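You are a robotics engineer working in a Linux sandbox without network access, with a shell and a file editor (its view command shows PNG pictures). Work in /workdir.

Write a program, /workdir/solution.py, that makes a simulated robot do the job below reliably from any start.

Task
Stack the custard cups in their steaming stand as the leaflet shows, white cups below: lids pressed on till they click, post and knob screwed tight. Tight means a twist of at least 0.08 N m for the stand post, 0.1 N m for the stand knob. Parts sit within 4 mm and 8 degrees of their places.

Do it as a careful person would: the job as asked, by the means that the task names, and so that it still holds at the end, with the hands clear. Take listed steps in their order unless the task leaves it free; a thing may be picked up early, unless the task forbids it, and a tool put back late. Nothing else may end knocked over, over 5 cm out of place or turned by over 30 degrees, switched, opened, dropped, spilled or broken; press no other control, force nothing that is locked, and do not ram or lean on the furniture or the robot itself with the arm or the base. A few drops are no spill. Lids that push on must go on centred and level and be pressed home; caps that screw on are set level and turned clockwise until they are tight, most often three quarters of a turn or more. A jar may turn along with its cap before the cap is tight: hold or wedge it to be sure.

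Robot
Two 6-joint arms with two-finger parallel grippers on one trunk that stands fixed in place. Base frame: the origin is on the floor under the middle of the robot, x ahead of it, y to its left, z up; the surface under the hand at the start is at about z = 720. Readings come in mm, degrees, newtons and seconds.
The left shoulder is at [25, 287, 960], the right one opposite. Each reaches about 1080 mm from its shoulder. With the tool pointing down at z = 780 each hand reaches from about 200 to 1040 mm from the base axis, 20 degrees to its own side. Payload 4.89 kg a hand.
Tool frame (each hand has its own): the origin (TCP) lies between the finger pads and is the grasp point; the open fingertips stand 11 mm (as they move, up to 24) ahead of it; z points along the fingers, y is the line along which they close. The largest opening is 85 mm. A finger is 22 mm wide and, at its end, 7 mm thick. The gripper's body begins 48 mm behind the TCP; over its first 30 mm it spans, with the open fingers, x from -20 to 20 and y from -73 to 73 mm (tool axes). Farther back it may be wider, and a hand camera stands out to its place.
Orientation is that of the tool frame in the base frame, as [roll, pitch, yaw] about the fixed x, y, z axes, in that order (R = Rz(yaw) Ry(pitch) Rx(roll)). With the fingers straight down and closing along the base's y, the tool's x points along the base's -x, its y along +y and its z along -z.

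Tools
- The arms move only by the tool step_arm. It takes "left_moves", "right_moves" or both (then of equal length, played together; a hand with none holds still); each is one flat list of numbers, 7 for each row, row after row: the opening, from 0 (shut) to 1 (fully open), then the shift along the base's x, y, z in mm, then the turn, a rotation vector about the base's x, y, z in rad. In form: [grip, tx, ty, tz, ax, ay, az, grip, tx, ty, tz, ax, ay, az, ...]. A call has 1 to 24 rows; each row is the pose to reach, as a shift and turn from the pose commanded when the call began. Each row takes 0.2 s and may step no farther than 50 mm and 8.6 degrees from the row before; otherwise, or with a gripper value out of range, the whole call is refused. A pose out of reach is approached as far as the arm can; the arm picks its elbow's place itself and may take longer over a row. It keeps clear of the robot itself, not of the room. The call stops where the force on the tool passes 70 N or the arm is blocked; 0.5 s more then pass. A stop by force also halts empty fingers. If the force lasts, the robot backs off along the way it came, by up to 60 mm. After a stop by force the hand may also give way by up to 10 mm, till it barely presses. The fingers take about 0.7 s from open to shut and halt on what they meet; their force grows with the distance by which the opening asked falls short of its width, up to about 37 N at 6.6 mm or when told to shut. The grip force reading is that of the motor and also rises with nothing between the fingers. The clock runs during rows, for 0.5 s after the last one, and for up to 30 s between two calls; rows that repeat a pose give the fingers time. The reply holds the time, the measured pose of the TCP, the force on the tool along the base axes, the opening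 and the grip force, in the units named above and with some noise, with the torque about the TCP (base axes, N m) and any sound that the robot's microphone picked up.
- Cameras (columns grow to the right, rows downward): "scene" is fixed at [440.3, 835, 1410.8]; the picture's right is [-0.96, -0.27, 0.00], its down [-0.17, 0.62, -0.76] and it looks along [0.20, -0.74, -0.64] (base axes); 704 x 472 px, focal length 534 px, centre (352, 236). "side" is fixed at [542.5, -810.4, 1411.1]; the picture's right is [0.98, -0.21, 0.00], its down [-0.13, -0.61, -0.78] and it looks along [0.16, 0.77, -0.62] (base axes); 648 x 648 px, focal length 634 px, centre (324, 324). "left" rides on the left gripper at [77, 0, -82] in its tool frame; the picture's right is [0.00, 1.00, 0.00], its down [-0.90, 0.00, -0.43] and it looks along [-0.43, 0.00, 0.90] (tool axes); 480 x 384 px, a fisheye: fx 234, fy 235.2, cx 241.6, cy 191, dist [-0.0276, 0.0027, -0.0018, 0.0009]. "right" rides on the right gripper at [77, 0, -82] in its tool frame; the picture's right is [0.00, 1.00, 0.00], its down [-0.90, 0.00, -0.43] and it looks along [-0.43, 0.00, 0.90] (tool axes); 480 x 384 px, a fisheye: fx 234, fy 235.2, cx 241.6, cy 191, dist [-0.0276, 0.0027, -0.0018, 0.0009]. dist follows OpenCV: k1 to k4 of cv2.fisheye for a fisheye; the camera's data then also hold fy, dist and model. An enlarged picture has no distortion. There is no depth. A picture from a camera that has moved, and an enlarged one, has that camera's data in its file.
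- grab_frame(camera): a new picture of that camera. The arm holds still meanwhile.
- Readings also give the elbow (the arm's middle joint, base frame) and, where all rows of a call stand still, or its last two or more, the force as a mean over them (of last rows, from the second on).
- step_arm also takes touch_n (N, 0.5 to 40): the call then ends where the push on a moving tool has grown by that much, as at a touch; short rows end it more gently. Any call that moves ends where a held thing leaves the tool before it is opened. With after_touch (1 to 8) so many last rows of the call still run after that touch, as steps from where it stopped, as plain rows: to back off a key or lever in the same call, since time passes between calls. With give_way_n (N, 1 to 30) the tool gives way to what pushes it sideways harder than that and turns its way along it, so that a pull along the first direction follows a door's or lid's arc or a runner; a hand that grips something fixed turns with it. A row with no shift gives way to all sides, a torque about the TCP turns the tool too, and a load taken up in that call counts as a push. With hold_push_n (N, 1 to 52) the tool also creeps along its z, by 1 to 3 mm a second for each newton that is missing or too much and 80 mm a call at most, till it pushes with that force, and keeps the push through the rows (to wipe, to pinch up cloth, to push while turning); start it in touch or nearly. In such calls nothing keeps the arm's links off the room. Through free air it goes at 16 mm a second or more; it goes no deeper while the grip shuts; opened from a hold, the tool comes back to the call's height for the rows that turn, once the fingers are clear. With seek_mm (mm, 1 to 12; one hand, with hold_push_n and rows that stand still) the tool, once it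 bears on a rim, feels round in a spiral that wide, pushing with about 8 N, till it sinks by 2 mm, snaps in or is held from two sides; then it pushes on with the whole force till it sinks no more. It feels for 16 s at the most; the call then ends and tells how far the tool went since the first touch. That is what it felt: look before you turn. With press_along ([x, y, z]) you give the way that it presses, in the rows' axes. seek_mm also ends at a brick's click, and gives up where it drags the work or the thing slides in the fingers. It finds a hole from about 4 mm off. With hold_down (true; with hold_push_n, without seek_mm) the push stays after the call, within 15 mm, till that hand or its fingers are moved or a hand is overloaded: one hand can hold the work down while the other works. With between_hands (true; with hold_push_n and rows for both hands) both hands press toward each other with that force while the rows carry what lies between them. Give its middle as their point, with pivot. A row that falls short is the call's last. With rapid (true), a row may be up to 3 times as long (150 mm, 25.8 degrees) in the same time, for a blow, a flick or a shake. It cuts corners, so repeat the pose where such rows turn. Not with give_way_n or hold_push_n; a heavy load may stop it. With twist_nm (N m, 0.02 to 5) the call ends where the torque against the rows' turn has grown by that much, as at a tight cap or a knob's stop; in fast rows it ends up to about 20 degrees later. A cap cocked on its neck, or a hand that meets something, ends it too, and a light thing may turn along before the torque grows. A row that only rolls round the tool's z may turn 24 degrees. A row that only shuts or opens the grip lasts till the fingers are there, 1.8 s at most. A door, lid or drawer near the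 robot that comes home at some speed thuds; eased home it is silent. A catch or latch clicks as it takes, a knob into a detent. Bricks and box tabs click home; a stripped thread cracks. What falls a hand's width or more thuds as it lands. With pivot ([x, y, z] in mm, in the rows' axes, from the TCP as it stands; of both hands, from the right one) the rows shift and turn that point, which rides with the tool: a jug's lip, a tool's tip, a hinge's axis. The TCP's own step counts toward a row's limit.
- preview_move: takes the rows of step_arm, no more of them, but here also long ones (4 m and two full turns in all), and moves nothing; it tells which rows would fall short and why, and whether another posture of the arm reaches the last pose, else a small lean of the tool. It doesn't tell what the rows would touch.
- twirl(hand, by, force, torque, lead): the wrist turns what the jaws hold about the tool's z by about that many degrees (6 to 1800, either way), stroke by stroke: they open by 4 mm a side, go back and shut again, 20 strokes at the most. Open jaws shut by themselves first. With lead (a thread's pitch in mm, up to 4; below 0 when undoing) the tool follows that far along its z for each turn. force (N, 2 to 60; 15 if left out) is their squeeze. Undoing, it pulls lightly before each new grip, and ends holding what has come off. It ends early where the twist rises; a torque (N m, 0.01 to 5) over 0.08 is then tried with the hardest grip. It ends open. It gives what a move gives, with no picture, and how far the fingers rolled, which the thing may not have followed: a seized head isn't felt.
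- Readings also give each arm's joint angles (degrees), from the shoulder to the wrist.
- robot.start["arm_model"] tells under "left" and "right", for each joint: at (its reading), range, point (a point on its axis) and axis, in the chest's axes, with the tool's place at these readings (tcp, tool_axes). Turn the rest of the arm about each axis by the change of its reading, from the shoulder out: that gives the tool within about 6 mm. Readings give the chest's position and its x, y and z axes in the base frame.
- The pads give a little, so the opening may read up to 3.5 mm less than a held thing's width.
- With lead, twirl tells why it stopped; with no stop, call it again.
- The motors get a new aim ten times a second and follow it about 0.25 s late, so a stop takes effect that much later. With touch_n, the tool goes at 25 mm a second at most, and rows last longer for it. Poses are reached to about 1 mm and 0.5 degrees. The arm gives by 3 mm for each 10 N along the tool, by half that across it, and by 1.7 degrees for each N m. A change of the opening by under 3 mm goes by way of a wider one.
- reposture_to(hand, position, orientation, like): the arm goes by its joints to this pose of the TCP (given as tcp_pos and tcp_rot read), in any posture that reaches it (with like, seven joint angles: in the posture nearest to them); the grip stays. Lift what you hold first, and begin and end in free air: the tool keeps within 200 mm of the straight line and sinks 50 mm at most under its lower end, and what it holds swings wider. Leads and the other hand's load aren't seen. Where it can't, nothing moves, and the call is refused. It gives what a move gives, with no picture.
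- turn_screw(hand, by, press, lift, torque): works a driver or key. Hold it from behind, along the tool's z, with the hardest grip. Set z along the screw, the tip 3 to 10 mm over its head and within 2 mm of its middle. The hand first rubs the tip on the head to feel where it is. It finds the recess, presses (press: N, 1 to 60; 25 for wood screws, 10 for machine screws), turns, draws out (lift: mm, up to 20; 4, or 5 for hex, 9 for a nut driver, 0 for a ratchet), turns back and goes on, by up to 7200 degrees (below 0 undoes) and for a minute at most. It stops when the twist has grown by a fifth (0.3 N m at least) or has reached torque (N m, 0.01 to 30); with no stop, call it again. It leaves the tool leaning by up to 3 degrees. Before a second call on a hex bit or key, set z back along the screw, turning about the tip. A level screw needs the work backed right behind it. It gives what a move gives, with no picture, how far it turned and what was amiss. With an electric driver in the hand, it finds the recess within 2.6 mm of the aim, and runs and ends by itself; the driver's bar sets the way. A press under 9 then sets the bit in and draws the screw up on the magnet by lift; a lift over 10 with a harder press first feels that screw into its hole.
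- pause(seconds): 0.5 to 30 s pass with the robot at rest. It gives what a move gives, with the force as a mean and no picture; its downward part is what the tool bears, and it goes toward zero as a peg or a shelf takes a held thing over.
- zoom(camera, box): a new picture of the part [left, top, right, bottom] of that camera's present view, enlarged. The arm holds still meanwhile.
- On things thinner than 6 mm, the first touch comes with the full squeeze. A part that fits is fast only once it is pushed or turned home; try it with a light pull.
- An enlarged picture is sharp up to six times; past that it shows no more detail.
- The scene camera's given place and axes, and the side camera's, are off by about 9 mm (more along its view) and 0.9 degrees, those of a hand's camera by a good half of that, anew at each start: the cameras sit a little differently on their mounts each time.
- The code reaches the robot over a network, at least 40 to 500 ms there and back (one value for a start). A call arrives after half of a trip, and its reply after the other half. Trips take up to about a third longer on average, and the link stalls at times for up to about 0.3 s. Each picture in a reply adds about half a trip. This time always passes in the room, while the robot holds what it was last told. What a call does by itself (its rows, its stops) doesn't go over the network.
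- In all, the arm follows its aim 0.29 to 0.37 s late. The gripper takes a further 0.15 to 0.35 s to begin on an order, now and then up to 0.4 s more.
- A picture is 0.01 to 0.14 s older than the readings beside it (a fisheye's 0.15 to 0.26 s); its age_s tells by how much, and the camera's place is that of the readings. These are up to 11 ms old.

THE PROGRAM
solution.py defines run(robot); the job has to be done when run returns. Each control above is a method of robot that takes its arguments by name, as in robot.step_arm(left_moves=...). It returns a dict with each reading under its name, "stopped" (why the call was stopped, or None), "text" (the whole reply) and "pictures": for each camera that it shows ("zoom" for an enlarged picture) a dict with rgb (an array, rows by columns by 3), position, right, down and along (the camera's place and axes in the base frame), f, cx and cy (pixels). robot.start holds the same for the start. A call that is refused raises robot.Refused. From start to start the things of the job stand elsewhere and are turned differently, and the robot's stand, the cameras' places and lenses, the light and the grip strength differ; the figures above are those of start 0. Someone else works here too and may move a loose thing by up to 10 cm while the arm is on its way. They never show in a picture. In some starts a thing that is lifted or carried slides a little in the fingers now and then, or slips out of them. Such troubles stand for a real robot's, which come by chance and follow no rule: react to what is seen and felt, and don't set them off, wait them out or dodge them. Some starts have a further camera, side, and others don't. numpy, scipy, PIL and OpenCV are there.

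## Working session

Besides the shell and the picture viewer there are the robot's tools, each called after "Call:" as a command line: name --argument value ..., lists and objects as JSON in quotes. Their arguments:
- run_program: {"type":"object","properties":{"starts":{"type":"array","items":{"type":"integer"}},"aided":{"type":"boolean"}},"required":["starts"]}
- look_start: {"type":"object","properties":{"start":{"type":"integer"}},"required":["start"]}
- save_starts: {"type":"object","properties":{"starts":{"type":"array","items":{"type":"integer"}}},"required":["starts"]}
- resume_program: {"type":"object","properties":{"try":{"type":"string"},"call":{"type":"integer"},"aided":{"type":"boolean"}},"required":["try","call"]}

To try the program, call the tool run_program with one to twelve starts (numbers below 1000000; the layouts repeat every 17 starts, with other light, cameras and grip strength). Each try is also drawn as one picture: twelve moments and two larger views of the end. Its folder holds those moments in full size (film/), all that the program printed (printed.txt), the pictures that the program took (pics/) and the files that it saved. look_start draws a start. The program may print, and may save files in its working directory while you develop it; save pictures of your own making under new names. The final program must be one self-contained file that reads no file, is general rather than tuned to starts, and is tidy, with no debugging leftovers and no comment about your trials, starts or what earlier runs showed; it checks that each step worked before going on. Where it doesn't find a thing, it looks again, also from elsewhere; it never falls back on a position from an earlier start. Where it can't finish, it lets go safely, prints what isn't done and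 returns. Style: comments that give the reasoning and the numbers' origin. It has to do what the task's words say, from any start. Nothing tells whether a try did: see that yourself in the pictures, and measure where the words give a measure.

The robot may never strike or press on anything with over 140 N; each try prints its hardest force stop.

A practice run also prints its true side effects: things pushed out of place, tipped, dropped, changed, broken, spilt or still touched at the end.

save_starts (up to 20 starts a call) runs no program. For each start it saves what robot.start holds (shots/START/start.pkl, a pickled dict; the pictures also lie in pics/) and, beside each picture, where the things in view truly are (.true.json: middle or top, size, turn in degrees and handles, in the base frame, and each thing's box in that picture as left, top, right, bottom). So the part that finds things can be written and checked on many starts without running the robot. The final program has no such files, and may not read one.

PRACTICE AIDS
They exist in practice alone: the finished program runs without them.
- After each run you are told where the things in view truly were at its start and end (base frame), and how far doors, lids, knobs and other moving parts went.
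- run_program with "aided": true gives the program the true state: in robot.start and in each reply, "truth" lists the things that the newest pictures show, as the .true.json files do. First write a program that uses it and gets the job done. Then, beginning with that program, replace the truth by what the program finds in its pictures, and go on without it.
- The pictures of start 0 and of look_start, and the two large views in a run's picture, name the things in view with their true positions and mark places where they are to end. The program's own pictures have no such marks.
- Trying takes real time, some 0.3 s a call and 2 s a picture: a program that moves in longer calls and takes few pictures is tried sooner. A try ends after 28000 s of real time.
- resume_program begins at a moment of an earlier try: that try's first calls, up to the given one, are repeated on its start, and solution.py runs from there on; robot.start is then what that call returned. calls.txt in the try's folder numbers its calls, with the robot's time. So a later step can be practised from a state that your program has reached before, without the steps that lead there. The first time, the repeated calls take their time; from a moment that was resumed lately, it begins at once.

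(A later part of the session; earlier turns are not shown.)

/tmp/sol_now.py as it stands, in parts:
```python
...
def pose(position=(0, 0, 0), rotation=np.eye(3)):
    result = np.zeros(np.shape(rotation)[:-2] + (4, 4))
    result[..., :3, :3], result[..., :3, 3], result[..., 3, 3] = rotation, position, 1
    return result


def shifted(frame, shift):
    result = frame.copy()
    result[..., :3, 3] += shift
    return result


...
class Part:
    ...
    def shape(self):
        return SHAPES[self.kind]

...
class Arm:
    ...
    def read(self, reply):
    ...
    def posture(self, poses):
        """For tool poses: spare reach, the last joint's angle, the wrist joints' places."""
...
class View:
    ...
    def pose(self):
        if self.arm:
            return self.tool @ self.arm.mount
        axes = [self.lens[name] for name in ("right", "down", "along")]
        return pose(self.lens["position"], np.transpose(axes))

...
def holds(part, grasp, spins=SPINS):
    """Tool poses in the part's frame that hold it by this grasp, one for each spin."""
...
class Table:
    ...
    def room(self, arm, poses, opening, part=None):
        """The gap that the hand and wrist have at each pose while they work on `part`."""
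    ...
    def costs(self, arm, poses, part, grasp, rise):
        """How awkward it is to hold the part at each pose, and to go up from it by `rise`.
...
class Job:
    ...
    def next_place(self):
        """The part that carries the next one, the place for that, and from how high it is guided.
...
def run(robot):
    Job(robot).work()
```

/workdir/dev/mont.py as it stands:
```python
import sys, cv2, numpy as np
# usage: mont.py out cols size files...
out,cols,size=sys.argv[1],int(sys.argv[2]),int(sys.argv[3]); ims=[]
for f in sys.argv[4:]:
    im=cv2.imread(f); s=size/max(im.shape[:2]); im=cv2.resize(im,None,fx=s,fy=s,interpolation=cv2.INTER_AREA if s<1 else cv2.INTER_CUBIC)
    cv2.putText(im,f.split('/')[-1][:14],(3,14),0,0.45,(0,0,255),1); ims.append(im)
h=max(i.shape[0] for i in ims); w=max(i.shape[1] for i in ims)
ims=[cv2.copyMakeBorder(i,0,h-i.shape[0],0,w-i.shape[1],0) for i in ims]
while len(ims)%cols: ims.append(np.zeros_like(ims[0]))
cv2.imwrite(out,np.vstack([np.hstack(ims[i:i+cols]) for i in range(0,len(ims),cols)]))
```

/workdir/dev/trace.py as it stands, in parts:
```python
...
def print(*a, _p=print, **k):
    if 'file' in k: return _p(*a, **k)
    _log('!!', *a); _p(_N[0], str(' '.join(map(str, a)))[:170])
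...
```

View /tmp/m.jpg

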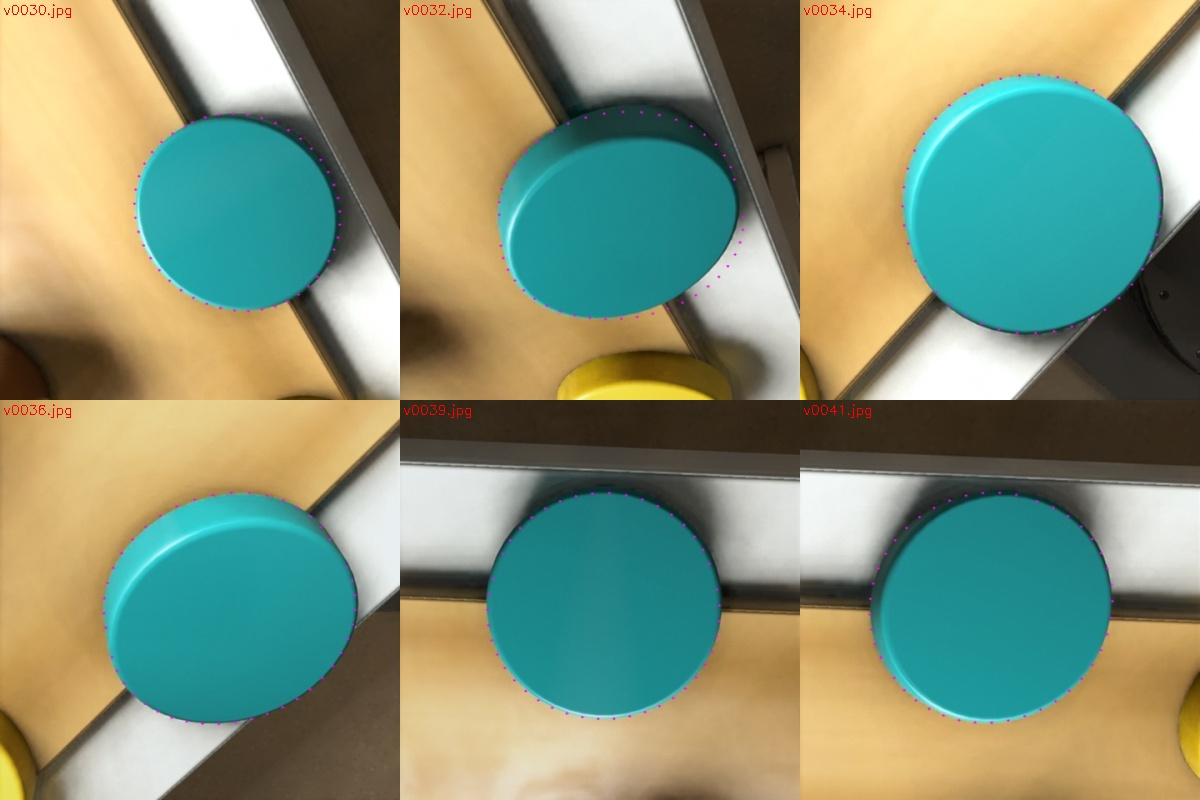

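```bash
cd /workdir && awk '($1>=99 && $1<=112) || ($1>=372 && $1<=440)' runs/014_start34/trace.txt | cut -c1-190
```

```text
  99  364.4       fit 3 1 pierced foot@[829.1  53.8 728. ]t0.0y0.3q0.36 d [-2. -0.  0.]
  99  364.4       fit 1 1 tier@[829.   54.2 744.1]t0.0y172.8q0.34 d [-0.2  0.4  0. ]
  99  364.4 > sight_load left
 100  364.4       fit 1 1 white cup@[864.8  96.1 791. ]t0.4y22.0q0.41 d [-0.2  0.  -0.5]
 100  364.4 > seat left [861.   96.4 748.1] 9
 101  366.2     step_arm l 2r g44  [861.1  96.9 807.5] F [ 0.6  0.3 -1.3] T [0.01, 0.02, 0.01] o 51.7 24.9  
 101  366.2 > lower left [861.   96.4 748.1]
 102  367.8     step_arm l 2r g44 {'touch_n': 4} [860.8  97.2 793.2] F [ 0.1 -0.3  0.8] T [0.0, -0.05, -0.02] o 51.7 24.7 stopped in row 2 (left hand): TOUCH 
 102  367.8 < lower -0.51
 102  367.8 < seat True
 103  369.5     step_arm l 3r g68  [860.8  97.2 793.2] F [ 0.1  0.1 -0. ] T [-0.01, -0.01, 0.0] o 68.6 0.0  
 104  371.3     step_arm l 5r g68  [860.5  97.9 857.9] F [-0.2  0.6 -0.4] T [0.02, 0.02, 0.0] o 68.6 0.1  
 104  371.3 > check left white cup@[860.9  97.3 747.6]t0.1y23.0q0.41 [861.   96.4 748.1] 0
 105  371.3       fit 1 1 cup@[865.2  98.8 744.1]t4.0y172.7q0.32 d [ 4.2  2.3 -4. ]
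 105  371.3 !! Setback with 3 parts stacked: the white cup does not sit in its place
 105  371.3 > recover
 105  371.3 > free_hand
 106  373.2     step_arm l 3r g79  [860.5  97.8 857.8] F [ 0.1 -0.  -0.1] T [0.01, 0.03, -0.03] o 79.1 0.1  
 107  374.9     step_arm l 5r g79  [861.7  98.  907.4] F [-0.4  0.4 -0.2] T [0.02, 0.02, -0.02] o 79.1 0.0  
 107  374.9 > hunt white cup@[860.9  97.3 747.6]t0.1y23.0q0.41
 108  377.7     step_arm l 10r g85  [872.3  92.6 932.2] F [-0.  -0.2 -0. ] T [0.01, 0.0, 0.0] o 85.3 0.1  
 109  377.7       seek 1 60 cup@[856.4  98.1 801.8]t175.5y0.1q0.35 d [-3.   0.1 13.3]
 109  377.7 > stack_next
 109  377.7 > take [white cup@[856.4  98.1 801.8]t175.5y0.1q0.35] [861.   96.4 748.1] 34
 109  377.7 > close_in plan(left,white cup@[856.4  98.1 801.8]t175.5y0.1q0.35,-135,260,21.6)
 110  390.9     step_arm l 14r g66  [848.3 105.2 887.9] F [ 0.1 -0.3 -0.1] T [-0.01, 0.01, 0.03] o 66.4 0.1  
 111  390.9       seek 1 20 cup@[861.5  97.1 747.3]t0.4y-0.0q0.37 d [  3.5  -0.2 -13.6]
 111  390.9 < close_in False
 111  390.9 > close_in plan(left,white cup@[861.5  97.1 747.3]t0.4y-0.0q0.35,-5,10,1.5)
 112  398.0     step_arm l 19r g68  [862.7  97.6 874.9] F [-0.4 -0.2  0.2] T [0.01, 0.01, 0.03] o 68.8 0.1  
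 372  959.0     step_arm l 11r g46  [ 499.7  559.  1081. ] F [-0.3  0.2  0.5] T [-0.03, 0.0, 0.01] o 45.5 0.1  
 373  963.0     step_arm r 13r g52  [ 861.3 -386.8 1082.7] F [0.1 0.2 1.1] T [-0.01, 0.0, 0.02] o 52.0 0.0  
 374  966.1     step_arm r 12r g52  [ 928.4 -355.5  841.7] F [0.1 0.3 0.6] T [0.04, -0.01, -0.02] o 51.5 0.0  
 375  966.1       seek 1 20 knob@[ 937.4 -365.4  738.9]t96.2y-106.2q0.43 d [21.7 -8.8 -5. ]
 375  966.1 < close_in False
 375  966.1 > close_in plan(right,knob@[ 937.4 -365.4  738.9]t96.2y-106.2q0.00,135,20,10.3)
 376  976.4     step_arm r 9r g40  [ 933.8 -369.7  840.2] F [ 0.1 -0.   0. ] T [0.03, -0.01, 0.02] o 39.5 0.1  
 377  976.4       seek 1 20 knob@[ 937.5 -365.4  739.1]t96.3y-105.9q0.44 d [0.1 0.1 0.2]
 378  983.2     step_arm r 5r g40  [ 934.  -366.3  789.6] F [-0.1  0.3 -0.1] T [0.01, 0.0, -0.02] o 39.5 0.1  
 379  983.2       fit 1 1 knob@[ 936.3 -365.6  739.6]t96.2y-105.4q0.42 d [-0.1 -0.   0. ]
 379  983.2       seek 2 4 knob@[ 937.4 -365.4  739.1]t96.0y-105.7q0.41 d [-0.1 -0.1  0. ]
 380  992.8     step_arm r 3r g40 {'touch_n': 4} [ 934.2 -365.1  750.3] F [0.2 0.1 0.1] T [-0.01, 0.0, -0.01] o 39.5 0.1  
 380  992.8 < close_in True
 380  992.8 > grip plan(right,knob@[ 937.4 -365.4  739.1]t96.0y-105.7q0.00,135,20,10.3)
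 381  994.7     step_arm r 4r g16  [ 934.2 -365.2  750.4] F [-0.2 -0.1  0. ] T [0.02, -0.01, 0.0] o 35.2 35.8  
 381  994.7 !! Setback with 17 parts stacked: the fingers did not close on the knob
 381  994.7 > recover
 381  994.7 > free_hand
 382  996.5     step_arm r 3r g45  [ 934.2 -365.2  750.5] F [ 0.  -0.1 -0.1] T [-0.02, 0.01, 0.0] o 45.8 0.1  
 383  998.2     step_arm r 5r g45  [ 933.3 -366.7  801.8] F [ 0.2 -0.2  0.4] T [-0.02, -0.01, -0.01] o 45.8 0.0  
 383  998.2 > hunt knob@[ 937.4 -365.4  739.1]t96.0y-105.7q0.00
 384 1000.8     step_arm r 9r g85  [ 971.7 -363.9  858. ] F [0.2 0.5 0.2] T [-0.01, 0.01, 0.01] o 85.3 0.0  
 385 1000.8       seek 1 60 knob@[ 937.7 -365.   737.5]t96.2y103.7q0.41 d [ 0.2  0.5 -1.6]
 385 1000.8 > stack_next
 385 1000.8 > take [knob@[ 937.7 -365.   737.5]t96.2y103.7q0.41] [829.2  53.3 874.1] 38
 385 1000.8 > close_in plan(right,knob@[ 937.7 -365.   737.5]t96.2y103.7q0.41,135,330,16.4)
 386 1015.6     step_arm r 9r g40  [ 931.7 -362.6  839. ] F [ 0.  -0.1  0.3] T [0.0, -0.05, 0.01] o 40.0 0.1  
 387 1015.6       seek 1 20 knob@[ 937.8 -364.9  738.7]t96.2y-104.8q0.43 d [0.1 0.1 1.2]
 388 1021.3     step_arm r 2r g40  [ 934.1 -364.3  789.5] F [-0.3  0.6 -0.2] T [0.01, 0.0, 0.03] o 40.0 0.1  
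 389 1021.3       fit 1 1 knob@[ 936.5 -364.8  740.2]t96.0y-105.8q0.42 d [-0.2  0.   0.1]
 389 1021.3       seek 2 4 knob@[ 936.1 -364.9  740.2]t96.3y-106.3q0.38 d [-1.7 -0.   1.5]
 390 1030.3     step_arm r 3r g40 {'touch_n': 4} [ 932.3 -364.1  752.1] F [ 0.  -0.1  0. ] T [0.0, 0.01, 0.0] o 40.0 0.0  
 390 1030.3 < close_in True
 390 1030.3 > grip plan(right,knob@[ 936.1 -364.9  740.2]t96.3y-106.3q0.41,135,17,16.4)
 391 1032.2     step_arm r 4r g16  [ 932.3 -364.2  752. ] F [ 0.1 -0.1  0. ] T [0.0, 0.02, -0.04] o 22.2 20.7  
 392 1033.9     step_arm r 5r g16  [ 932.3 -364.8  782.3] F [ 1.2 -0.7 -0.5] T [0.01, 0.01, 0.04] o 22.2 21.2  
 392 1033.9 > set_down right [[620.   34.4 745.5]]
 393 1037.7     step_arm r 13r g16  [ 793.4 -186.4  823.3] F [-0.5  0.4  1.1] T [0.04, 0.0, -0.01] o 22.2 21.2  
 394 1041.0     step_arm r 13r g16  [619.8  40.1 816.3] F [ 0.6 -0.5  0.3] T [0.01, 0.01, 0.05] o 22.2 20.8  
 395 1044.4     step_arm r 5r g16 {'touch_n': 4} [621.9  39.  756.6] F [1.1 1.2 1.8] T [-0.01, -0.03, 0.0] o 22.2 20.8 stopped in row 4 (right hand): TOUCH 
 396 1046.2     step_arm r 3r g40  [622.   38.5 756.9] F [ 0.2 -0.   0.1] T [0.0, 0.0, 0.0] o 40.2 0.0  
 397 1047.9     step_arm r 5r g40  [621.9  39.1 807.6] F [ 0.6 -0.7 -1.1] T [-0.02, 0.03, 0.0] o 40.2 0.1  
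 397 1047.9 > close_in plan(left,knob@[621.3  34.  745.3]t90.0y179.6q0.41,30,20,9.2)
 398 1052.2     step_arm r 14r g40  [ 584.5 -148.9 1080.8] F [0.3 1.1 0.5] T [0.03, -0.01, -0.01] o 40.2 0.0  
 399 1055.5     step_arm r 13r g40  [ 499.9 -557.9 1080.3] F [ 0.1 -0.9 -0.7] T [0.0, 0.01, -0.03] o 40.2 0.0  
 400 1060.3     step_arm l 13r g52  [ 588.3  145.4 1081.1] F [-0.1  0.5  0.7] T [-0.03, -0.01, 0.02] o 51.7 0.1  
 401 1064.5     step_arm l 13r g52  [620.9  -8.2 849.8] F [ 0.  -1.   0.7] T [-0.02, -0.01, 0.01] o 51.7 0.1  
 402 1064.5       seek 1 20 knob@[618.2  28.  741.5]t98.6y3.0q0.34 d [-2.7 -5.8 -6. ]
 402 1064.5 < close_in False
 402 1064.5 > close_in plan(left,knob@[618.2  28.  741.5]t98.6y3.0q0.41,45,290,10.1)
 403 1072.0     step_arm l 7r g52  [603.1 -14.5 841.8] F [-0.3 -0.  -0.3] T [-0.03, 0.02, -0.04] o 51.7 0.1  
 404 1072.0       seek 1 20 knob@[619.2  26.8 743.8]t97.3y1.6q0.37 d [ 1.1 -1.3  2.6]
 405 1077.7     step_arm l 2r g52  [613.1 -14.4 795.3] F [0.9 0.1 0.3] T [-0.01, -0.02, 0.01] o 51.7 0.1  
 406 1077.7       fit 1 1 knob@[619.1  26.1 746.8]t95.5y2.5q0.35 d [-0.1 -0.2  1. ]
 406 1077.7       seek 2 4 knob@[618.8  25.7 747.9]t97.0y3.7q0.26 d [-0.6 -1.   4.2]
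 407 1085.7     step_arm l 3r g52 {'touch_n': 4} [618.  -16.4 753.4] F [1.4 0.3 2.3] T [0.05, 0.03, 0.01] o 51.7 0.0  
 407 1085.7 < close_in True
 407 1085.7 > grip plan(left,knob@[618.8  25.7 747.9]t97.0y3.7q0.41,45,-58,10.1)
 408 1087.8     step_arm l 4r g28  [616.6 -17.2 753.6] F [-2.5 -0.5  4.3] T [0.04, 0.18, 0.03] o 34.7 20.8  
 409 1089.6     step_arm l 5r g28  [618.9 -16.1 783.4] F [-0.9 -0.7  0.5] T [0.0, -0.03, 0.01] o 34.7 21.4  
 409 1089.6 < take left
 410 1094.4     step_arm l 12r g28  [678.5  17.7 843.5] F [ 0.7 -0.2 -0.6] T [-0.03, 0.0, 0.03] o 34.7 20.3  
 411 1097.3     step_arm l 11r g28  [747.9  57.6 994.6] F [0.1 0.2 0.2] T [-0.01, -0.01, -0.02] o 34.5 21.0  
 411 1097.3 > sight_stand left post@[829.2  53.3 744.1]t0.0y-0.3q0.31
 412 1097.3       fit 17 1 pierced foot@[829.5  53.5 728. ]t0.0y0.7q0.30 d [0.3 0.2 0. ]
 412 1097.3       fit 7 1 tier@[830.2  54.1 800.1]t0.0y171.8q0.28 d [-0.3  0.3  0. ]
 413 1100.2     step_arm l 8r g28  [817.5  57.5 963.1] F [0.3 0.3 0.1] T [-0.01, 0.0, -0.03] o 34.5 21.4  
 413 1100.2 > sight_load left
 414 1100.2       fit 1 1 knob@[829.3  53.6 920.4]t2.0y48.7q0.43 d [ 1.1 -0.4 -0.8]
 414 1100.2 > seat left [829.5  53.5 874.1] 13
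 415 1102.3     step_arm l 5r g28  [820.2  58.5 934.6] F [ 0.8  0.4 -0.2] T [-0.01, 0.0, 0.04] o 34.5 21.1  
 415 1102.3 > lower left [829.5  53.5 874.1]
 416 1103.8     step_arm l 2r g28 {'touch_n': 4} [820.8  58.6 922.8] F [ 0.6 -0.3  1.5] T [-0.02, -0.11, 0.02] o 34.5 20.9 stopped in row 1 (left hand): TOUCH 
 417 1104.9     step_arm l 2r g28 {'touch_n': 4} [820.6  58.6 922.8] F [ 0.4 -0.4  0.6] T [0.01, -0.05, 0.02] o 34.5 21.0 stopped in row 2 (left hand): TOUCH 
 417 1104.9 < lower 5.69
 418 1106.8     step_arm l 6r g28 {'hold_push_n': 8} [820.5  58.7 922.7] F [0.4 0.1 6.5] T [-0.02, 0.0, 0.01] o 34.5 20.6  
 418 1106.8 < seat True
 419 1109.0     step_arm l 3r g52  [820.5  58.7 922.8] F [ 0.2 -0.1  0.5] T [0.02, -0.01, 0.0] o 52.6 0.0  
 420 1110.7     step_arm l 5r g52  [821.1  58.7 986.5] F [ 0.3  0.  -0.3] T [-0.02, 0.02, -0.01] o 52.6 0.1  
 420 1110.7 > check left knob@[830.8  53.7 879.7]t0.7y40.5q0.43 [829.5  53.5 874.1] 6
 421 1110.7       fit 1 1 knob@[831.2  53.6 879.1]t0.6y-5.0q0.40 d [-0.1 -0.1  0. ]
 421 1110.7 > screw knob@[829.5  53.5 874.1]t0.0y-5.0q0.43
 422 1114.1     step_arm l 11r g52  [829.   53.1 990.2] F [-0.3  0.1  0.3] T [0.02, 0.0, -0.01] o 52.6 0.1  
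 422 1114.1 > sight_stand left knob@[829.5  53.5 874.1]t0.0y-5.0q0.43
 423 1114.1       fit 18 1 pierced foot@[830.5  53.2 728. ]t0.0y0.4q0.39 d [ 1.  -0.3  0. ]
 423 1114.1       fit 7 1 tier@[831.2  53.8 800.1]t0.0y171.6q0.39 d [0. 0. 0.]
 424 1116.6     step_arm l 5r g52  [830.3  54.6 936.3] F [-0.4  0.2  0.4] T [-0.03, 0.04, -0.02] o 52.6 0.1  
 425 1118.4     step_arm l 2r g52 {'touch_n': 4} [830.5  53.6 916.1] F [ 0.6 -0.2 -0.1] T [0.02, -0.02, 0.0] o 52.6 0.0  
 426 1188.4     twirl l  {'hand': 'left', 'by': 1800, 'force': 20, 'torque': 0.17, 'lead': 1.0} [830.   54.5 914.3] F [ 0.1 -0.1  0.2] T [0.03, 0.03, 0.01] o 52.0 0.0  {'fingers rolled': 105
 427 1258.2     twirl l  {'hand': 'left', 'by': 1800, 'force': 20, 'torque': 0.17, 'lead': 1.0} [831.1  53.6 912.8] F [-0.5  0.2 -0. ] T [-0.02, 0.02, 0.07] o 52.0 0.0  {'fingers rolled': 90
 428 1295.9     twirl l  {'hand': 'left', 'by': 1800, 'force': 20, 'torque': 0.17, 'lead': 1.0} [830.1  53.8 912.9] F [0.2 0.1 0.1] T [0.01, -0.02, 0.01] o 52.4 0.0 the twist at the wrist ro
 429 1297.0     step_arm l 2r g52  [830.1  53.9 912.9] F [-0.2 -0.1  0. ] T [0.03, 0.02, 0.01] o 52.4 0.0  
 430 1298.8     step_arm l 5r g52  [830.1  54.1 982.8] F [-0.3 -0.3  0.7] T [0.01, -0.02, 0.02] o 52.4 0.2  
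 430 1298.8 > check left knob@[830.5  53.2 874.1]t0.0y-5.2q0.39 [830.5  53.2 874.1] 0
 431 1298.8       fit 1 1 knob@[829.6  54.1 874.2]t1.0y-16.3q0.42 d [0.2 0.2 0.2]
 432 1302.0     step_arm l 11r g52  [ 699.3  257.1 1080.5] F [0.4 0.2 0.6] T [-0.02, 0.02, -0.01] o 52.4 0.0  
 433 1305.0     step_arm l 11r g52  [ 500.9  560.4 1079.9] F [ 0.   0.3 -0.1] T [0.01, 0.01, 0.0] o 52.4 0.1  
 433 1305.0 !! stacked 18 cpu 269
```

```bash
cd /workdir && cat > dev/t_plan.py <<'EOF'
exec(open('/workdir/dev/load.py').read())
def job_at(run,n):
    f=max(f for f in glob.glob(f'/workdir/runs/{run}/state_*.pkl') if int(f[-8:-4])<=n)
    st=pickle.load(open(f,'rb')); lay=int(run.split('start')[1])%17
    class R: start=pickle.load(open(f'/workdir/shots/{lay}/start.pkl','rb'))
    job=Job(R); T=job.table
    T.stack[:]=[Part(*p) for p in st['stack']]; T.loose=[Part(*p) for p in st['loose']]; T.level=st['level']; T.behind=st['behind']
    return job
if __name__=='__main__':
    job=job_at('014_start34',375); T=job.table; k=T.loose[0]
    k.pose=pickle.load(open('/workdir/runs/014_start34/v0379.pkl','rb'))['parts'][0][1]; print(k.pose)
    _,goal,guided=job.next_place()
    for arm in job.arms:
        for g in k.shape.grasps:
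            tools=holds(k,g); a=T.costs(arm,k.pose@tools,k,g,45); b=T.costs(arm,goal@tools,k,g,38)
            print(arm.side,g.lean,'take',np.isfinite(a).sum(),a.min().round(1),'set',np.isfinite(b).sum(),b.min().round(1))
EOF
python dev/t_plan.py; python dev/mont.py /tmp/m.jpg 3 400 runs/014_start34/v0{105,109,375,379,404,406}.jpg
```

```text
[[  -0.09   -0.07    0.99  937.48]
 [  -0.32    0.95    0.04 -365.37]
 [  -0.94   -0.31   -0.11  739.11]
 [   0.      0.      0.      1.  ]]
left 0 take 0 inf set 33 0.1
left 10 take 0 inf set 26 0.9
left -10 take 0 inf set 23 2.0
left -20 take 0 inf set 19 3.1
left 20 take 0 inf set 22 1.8
left -30 take 0 inf set 17 4.0
left 30 take 0 inf set 20 2.8
left 45 take 0 inf set 19 4.3
left -45 take 0 inf set 15 5.4
left -90 take 0 inf set 0 inf
left 90 take 0 inf set 0 inf
left -135 take 0 inf set 0 inf
left 135 take 0 inf set 0 inf
right 0 take 0 inf set 0 inf
right 10 take 0 inf set 13 0.9
right -10 take 0 inf set 10 3.2
right -20 take 0 inf set 12 3.6
right 20 take 0 inf set 15 1.8
right -30 take 0 inf set 14 4.3
right 30 take 0 inf set 17 2.8
right 45 take 0 inf set 17 4.3
right -45 take 0 inf set 14 5.8
right -90 take 0 inf set 0 inf
right 90 take 0 inf set 0 inf
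right -135 take 0 inf set 0 inf
right 135 take 2 3.7 set 0 inf
```

View /tmp/m.jpg

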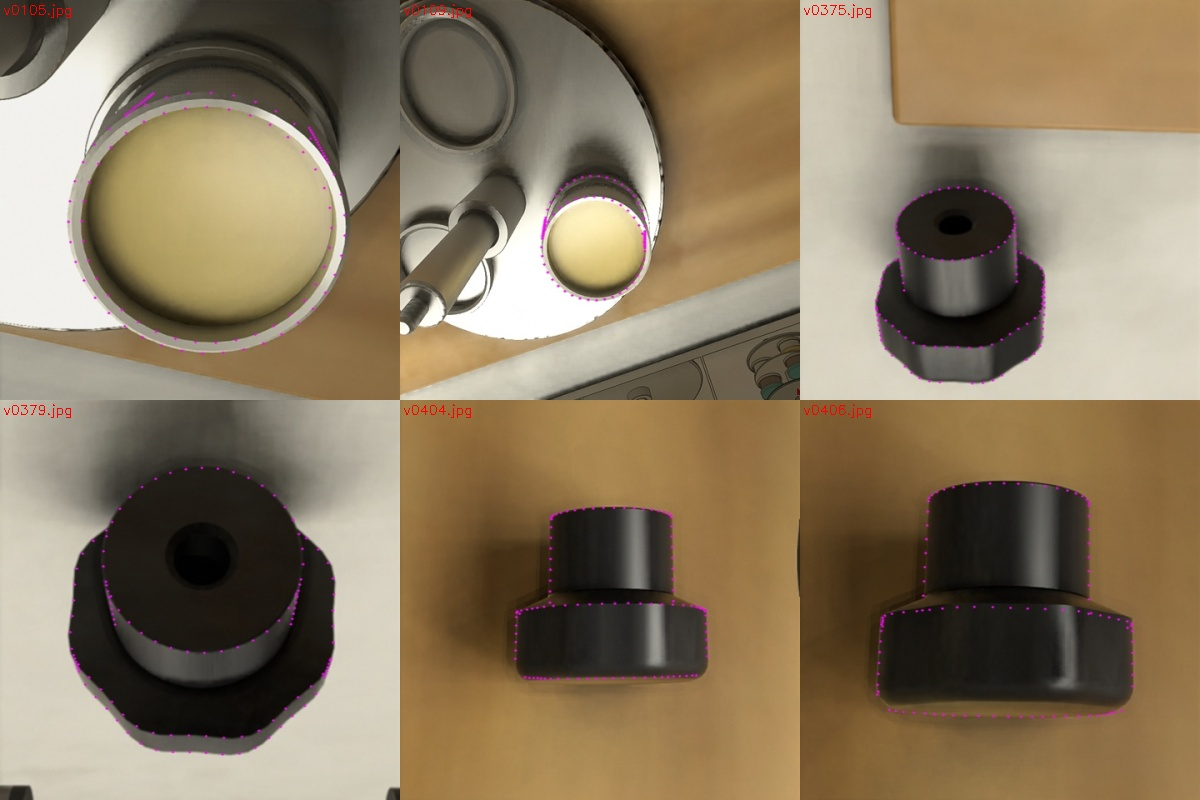

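```bash
cd /workdir && cat > /tmp/t.py <<'EOF'
__name__='x'
exec(open('/workdir/dev/t_plan.py').read())
job=job_at('014_start34',375); T=job.table; k=T.loose[0]
k.pose=pickle.load(open('/workdir/runs/014_start34/v0379.pkl','rb'))['parts'][0][1]
_,goal,guided=job.next_place(); arm=job.arms[1]
print(arm.length,arm.hand,arm.wrist,arm.offset,arm.base)
for g in k.shape.grasps:
  if abs(g.lean)==90:
    tools=holds(k,g)
    for P,nm in ((k.pose@tools,'take'),(goal@tools,'set')):
        sp,roll,w=arm.posture(P); sp2=arm.posture(shifted(P,Z*45))[0]; room=T.room(arm,P,52,k)
        for i in range(0,36,1 if nm=='take' else 3):
            if nm=='set' or P[i,2,2]<-.85: print(nm,g.lean,i*10,P[i,:3,2],P[i,:3,3],round(sp[i]),round(sp2[i]),round(roll[i]),round(room[i],1))
EOF
python /tmp/t.py
```

```text
816.9261662890224 242.10203999999996 100.02198 133.99708 [  60.  -420.   960.1]
take -90 170 [-0.08 -0.48 -0.88] [ 965.43 -357.17  749.12] -15 -17 180 -1.0
take -90 180 [-0.09 -0.32 -0.94] [ 965.64 -359.53  750.13] -12 -15 -178 7.2
take -90 190 [-0.1  -0.15 -0.98] [ 965.81 -362.04  750.72] -10 -13 -175 49.7
take -90 200 [-0.11  0.03 -0.99] [ 965.94 -364.62  750.87] -9 -13 -172 78.0
take -90 210 [-0.12  0.2  -0.97] [ 966.01 -367.18  750.57] -9 -13 -170 88.1
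take -90 220 [-0.12  0.37 -0.92] [ 966.03 -369.66  749.83] -11 -14 -166 -1.0
set -90 0 [-1.  0. -0.] [844.05  53.2  901.1 ] -305 -308 0 -115.7
set -90 30 [-0.87 -0.5  -0.  ] [842.1   60.62 901.1 ] -336 -338 0 -85.9
set -90 60 [-0.5  -0.86 -0.  ] [836.71  66.06 901.1 ] -312 -315 0 -17.5
set -90 90 [-0. -1. -0.] [829.31  68.08 901.1 ] -237 -240 0 14.3
set -90 120 [ 0.5  -0.87 -0.  ] [821.89  66.13 901.1 ] -1000 -1000 0 14.3
set -90 150 [ 0.86 -0.5  -0.  ] [816.45  60.74 901.1 ] -1000 -1000 180 -1.0
set -90 180 [ 1. -0. -0.] [814.43  53.34 901.1 ] 113 122 180 -1.0
set -90 210 [ 0.87  0.5  -0.  ] [816.38  45.92 901.1 ] 165 174 -180 -1.0
set -90 240 [ 0.5   0.86 -0.  ] [821.78  40.48 901.1 ] 124 133 -180 -1.0
set -90 270 [ 0.  1. -0.] [829.17  38.46 901.1 ] -1000 -1000 -180 -1.0
set -90 300 [-0.5   0.87 -0.  ] [836.59  40.41 901.1 ] -1000 -1000 0 -1.7
set -90 330 [-0.86  0.5  -0.  ] [842.03  45.8  901.1 ] -224 -227 0 -84.9
take 90 0 [-0.09 -0.32 -0.94] [ 965.64 -359.53  750.13] -12 -15 2 7.2
take 90 10 [-0.1  -0.15 -0.98] [ 965.81 -362.04  750.72] -10 -13 5 49.7
take 90 20 [-0.11  0.03 -0.99] [ 965.94 -364.62  750.87] -9 -13 8 78.0
take 90 30 [-0.12  0.2  -0.97] [ 966.01 -367.18  750.57] -9 -13 10 88.1
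take 90 40 [-0.12  0.37 -0.92] [ 966.03 -369.66  749.83] -11 -14 14 -1.0
take 90 350 [-0.08 -0.48 -0.88] [ 965.43 -357.17  749.12] -15 -17 0 -1.0
set 90 0 [ 1. -0. -0.] [814.43  53.34 901.1 ] 113 122 0 -1.0
set 90 30 [ 0.87  0.5  -0.  ] [816.38  45.92 901.1 ] 165 174 0 -1.0
set 90 60 [ 0.5   0.86 -0.  ] [821.78  40.48 901.1 ] 124 133 0 -1.0
set 90 90 [ 0.  1. -0.] [829.17  38.46 901.1 ] -1000 -1000 0 -1.0
set 90 120 [-0.5   0.87 -0.  ] [836.59  40.41 901.1 ] -1000 -1000 180 -1.7
set 90 150 [-0.86  0.5  -0.  ] [842.03  45.8  901.1 ] -224 -227 180 -84.9
set 90 180 [-1.  0. -0.] [844.05  53.2  901.1 ] -305 -308 180 -115.7
set 90 210 [-0.87 -0.5  -0.  ] [842.1   60.62 901.1 ] -336 -338 -180 -85.9
set 90 240 [-0.5  -0.86 -0.  ] [836.71  66.06 901.1 ] -312 -315 -180 -17.5
set 90 270 [-0. -1. -0.] [829.31  68.08 901.1 ] -237 -240 -180 9.6
set 90 300 [ 0.5  -0.87 -0.  ] [821.89  66.13 901.1 ] -1000 -1000 -180 10.1
set 90 330 [ 0.86 -0.5  -0.  ] [816.45  60.74 901.1 ] -1000 -1000 0 -1.0
```

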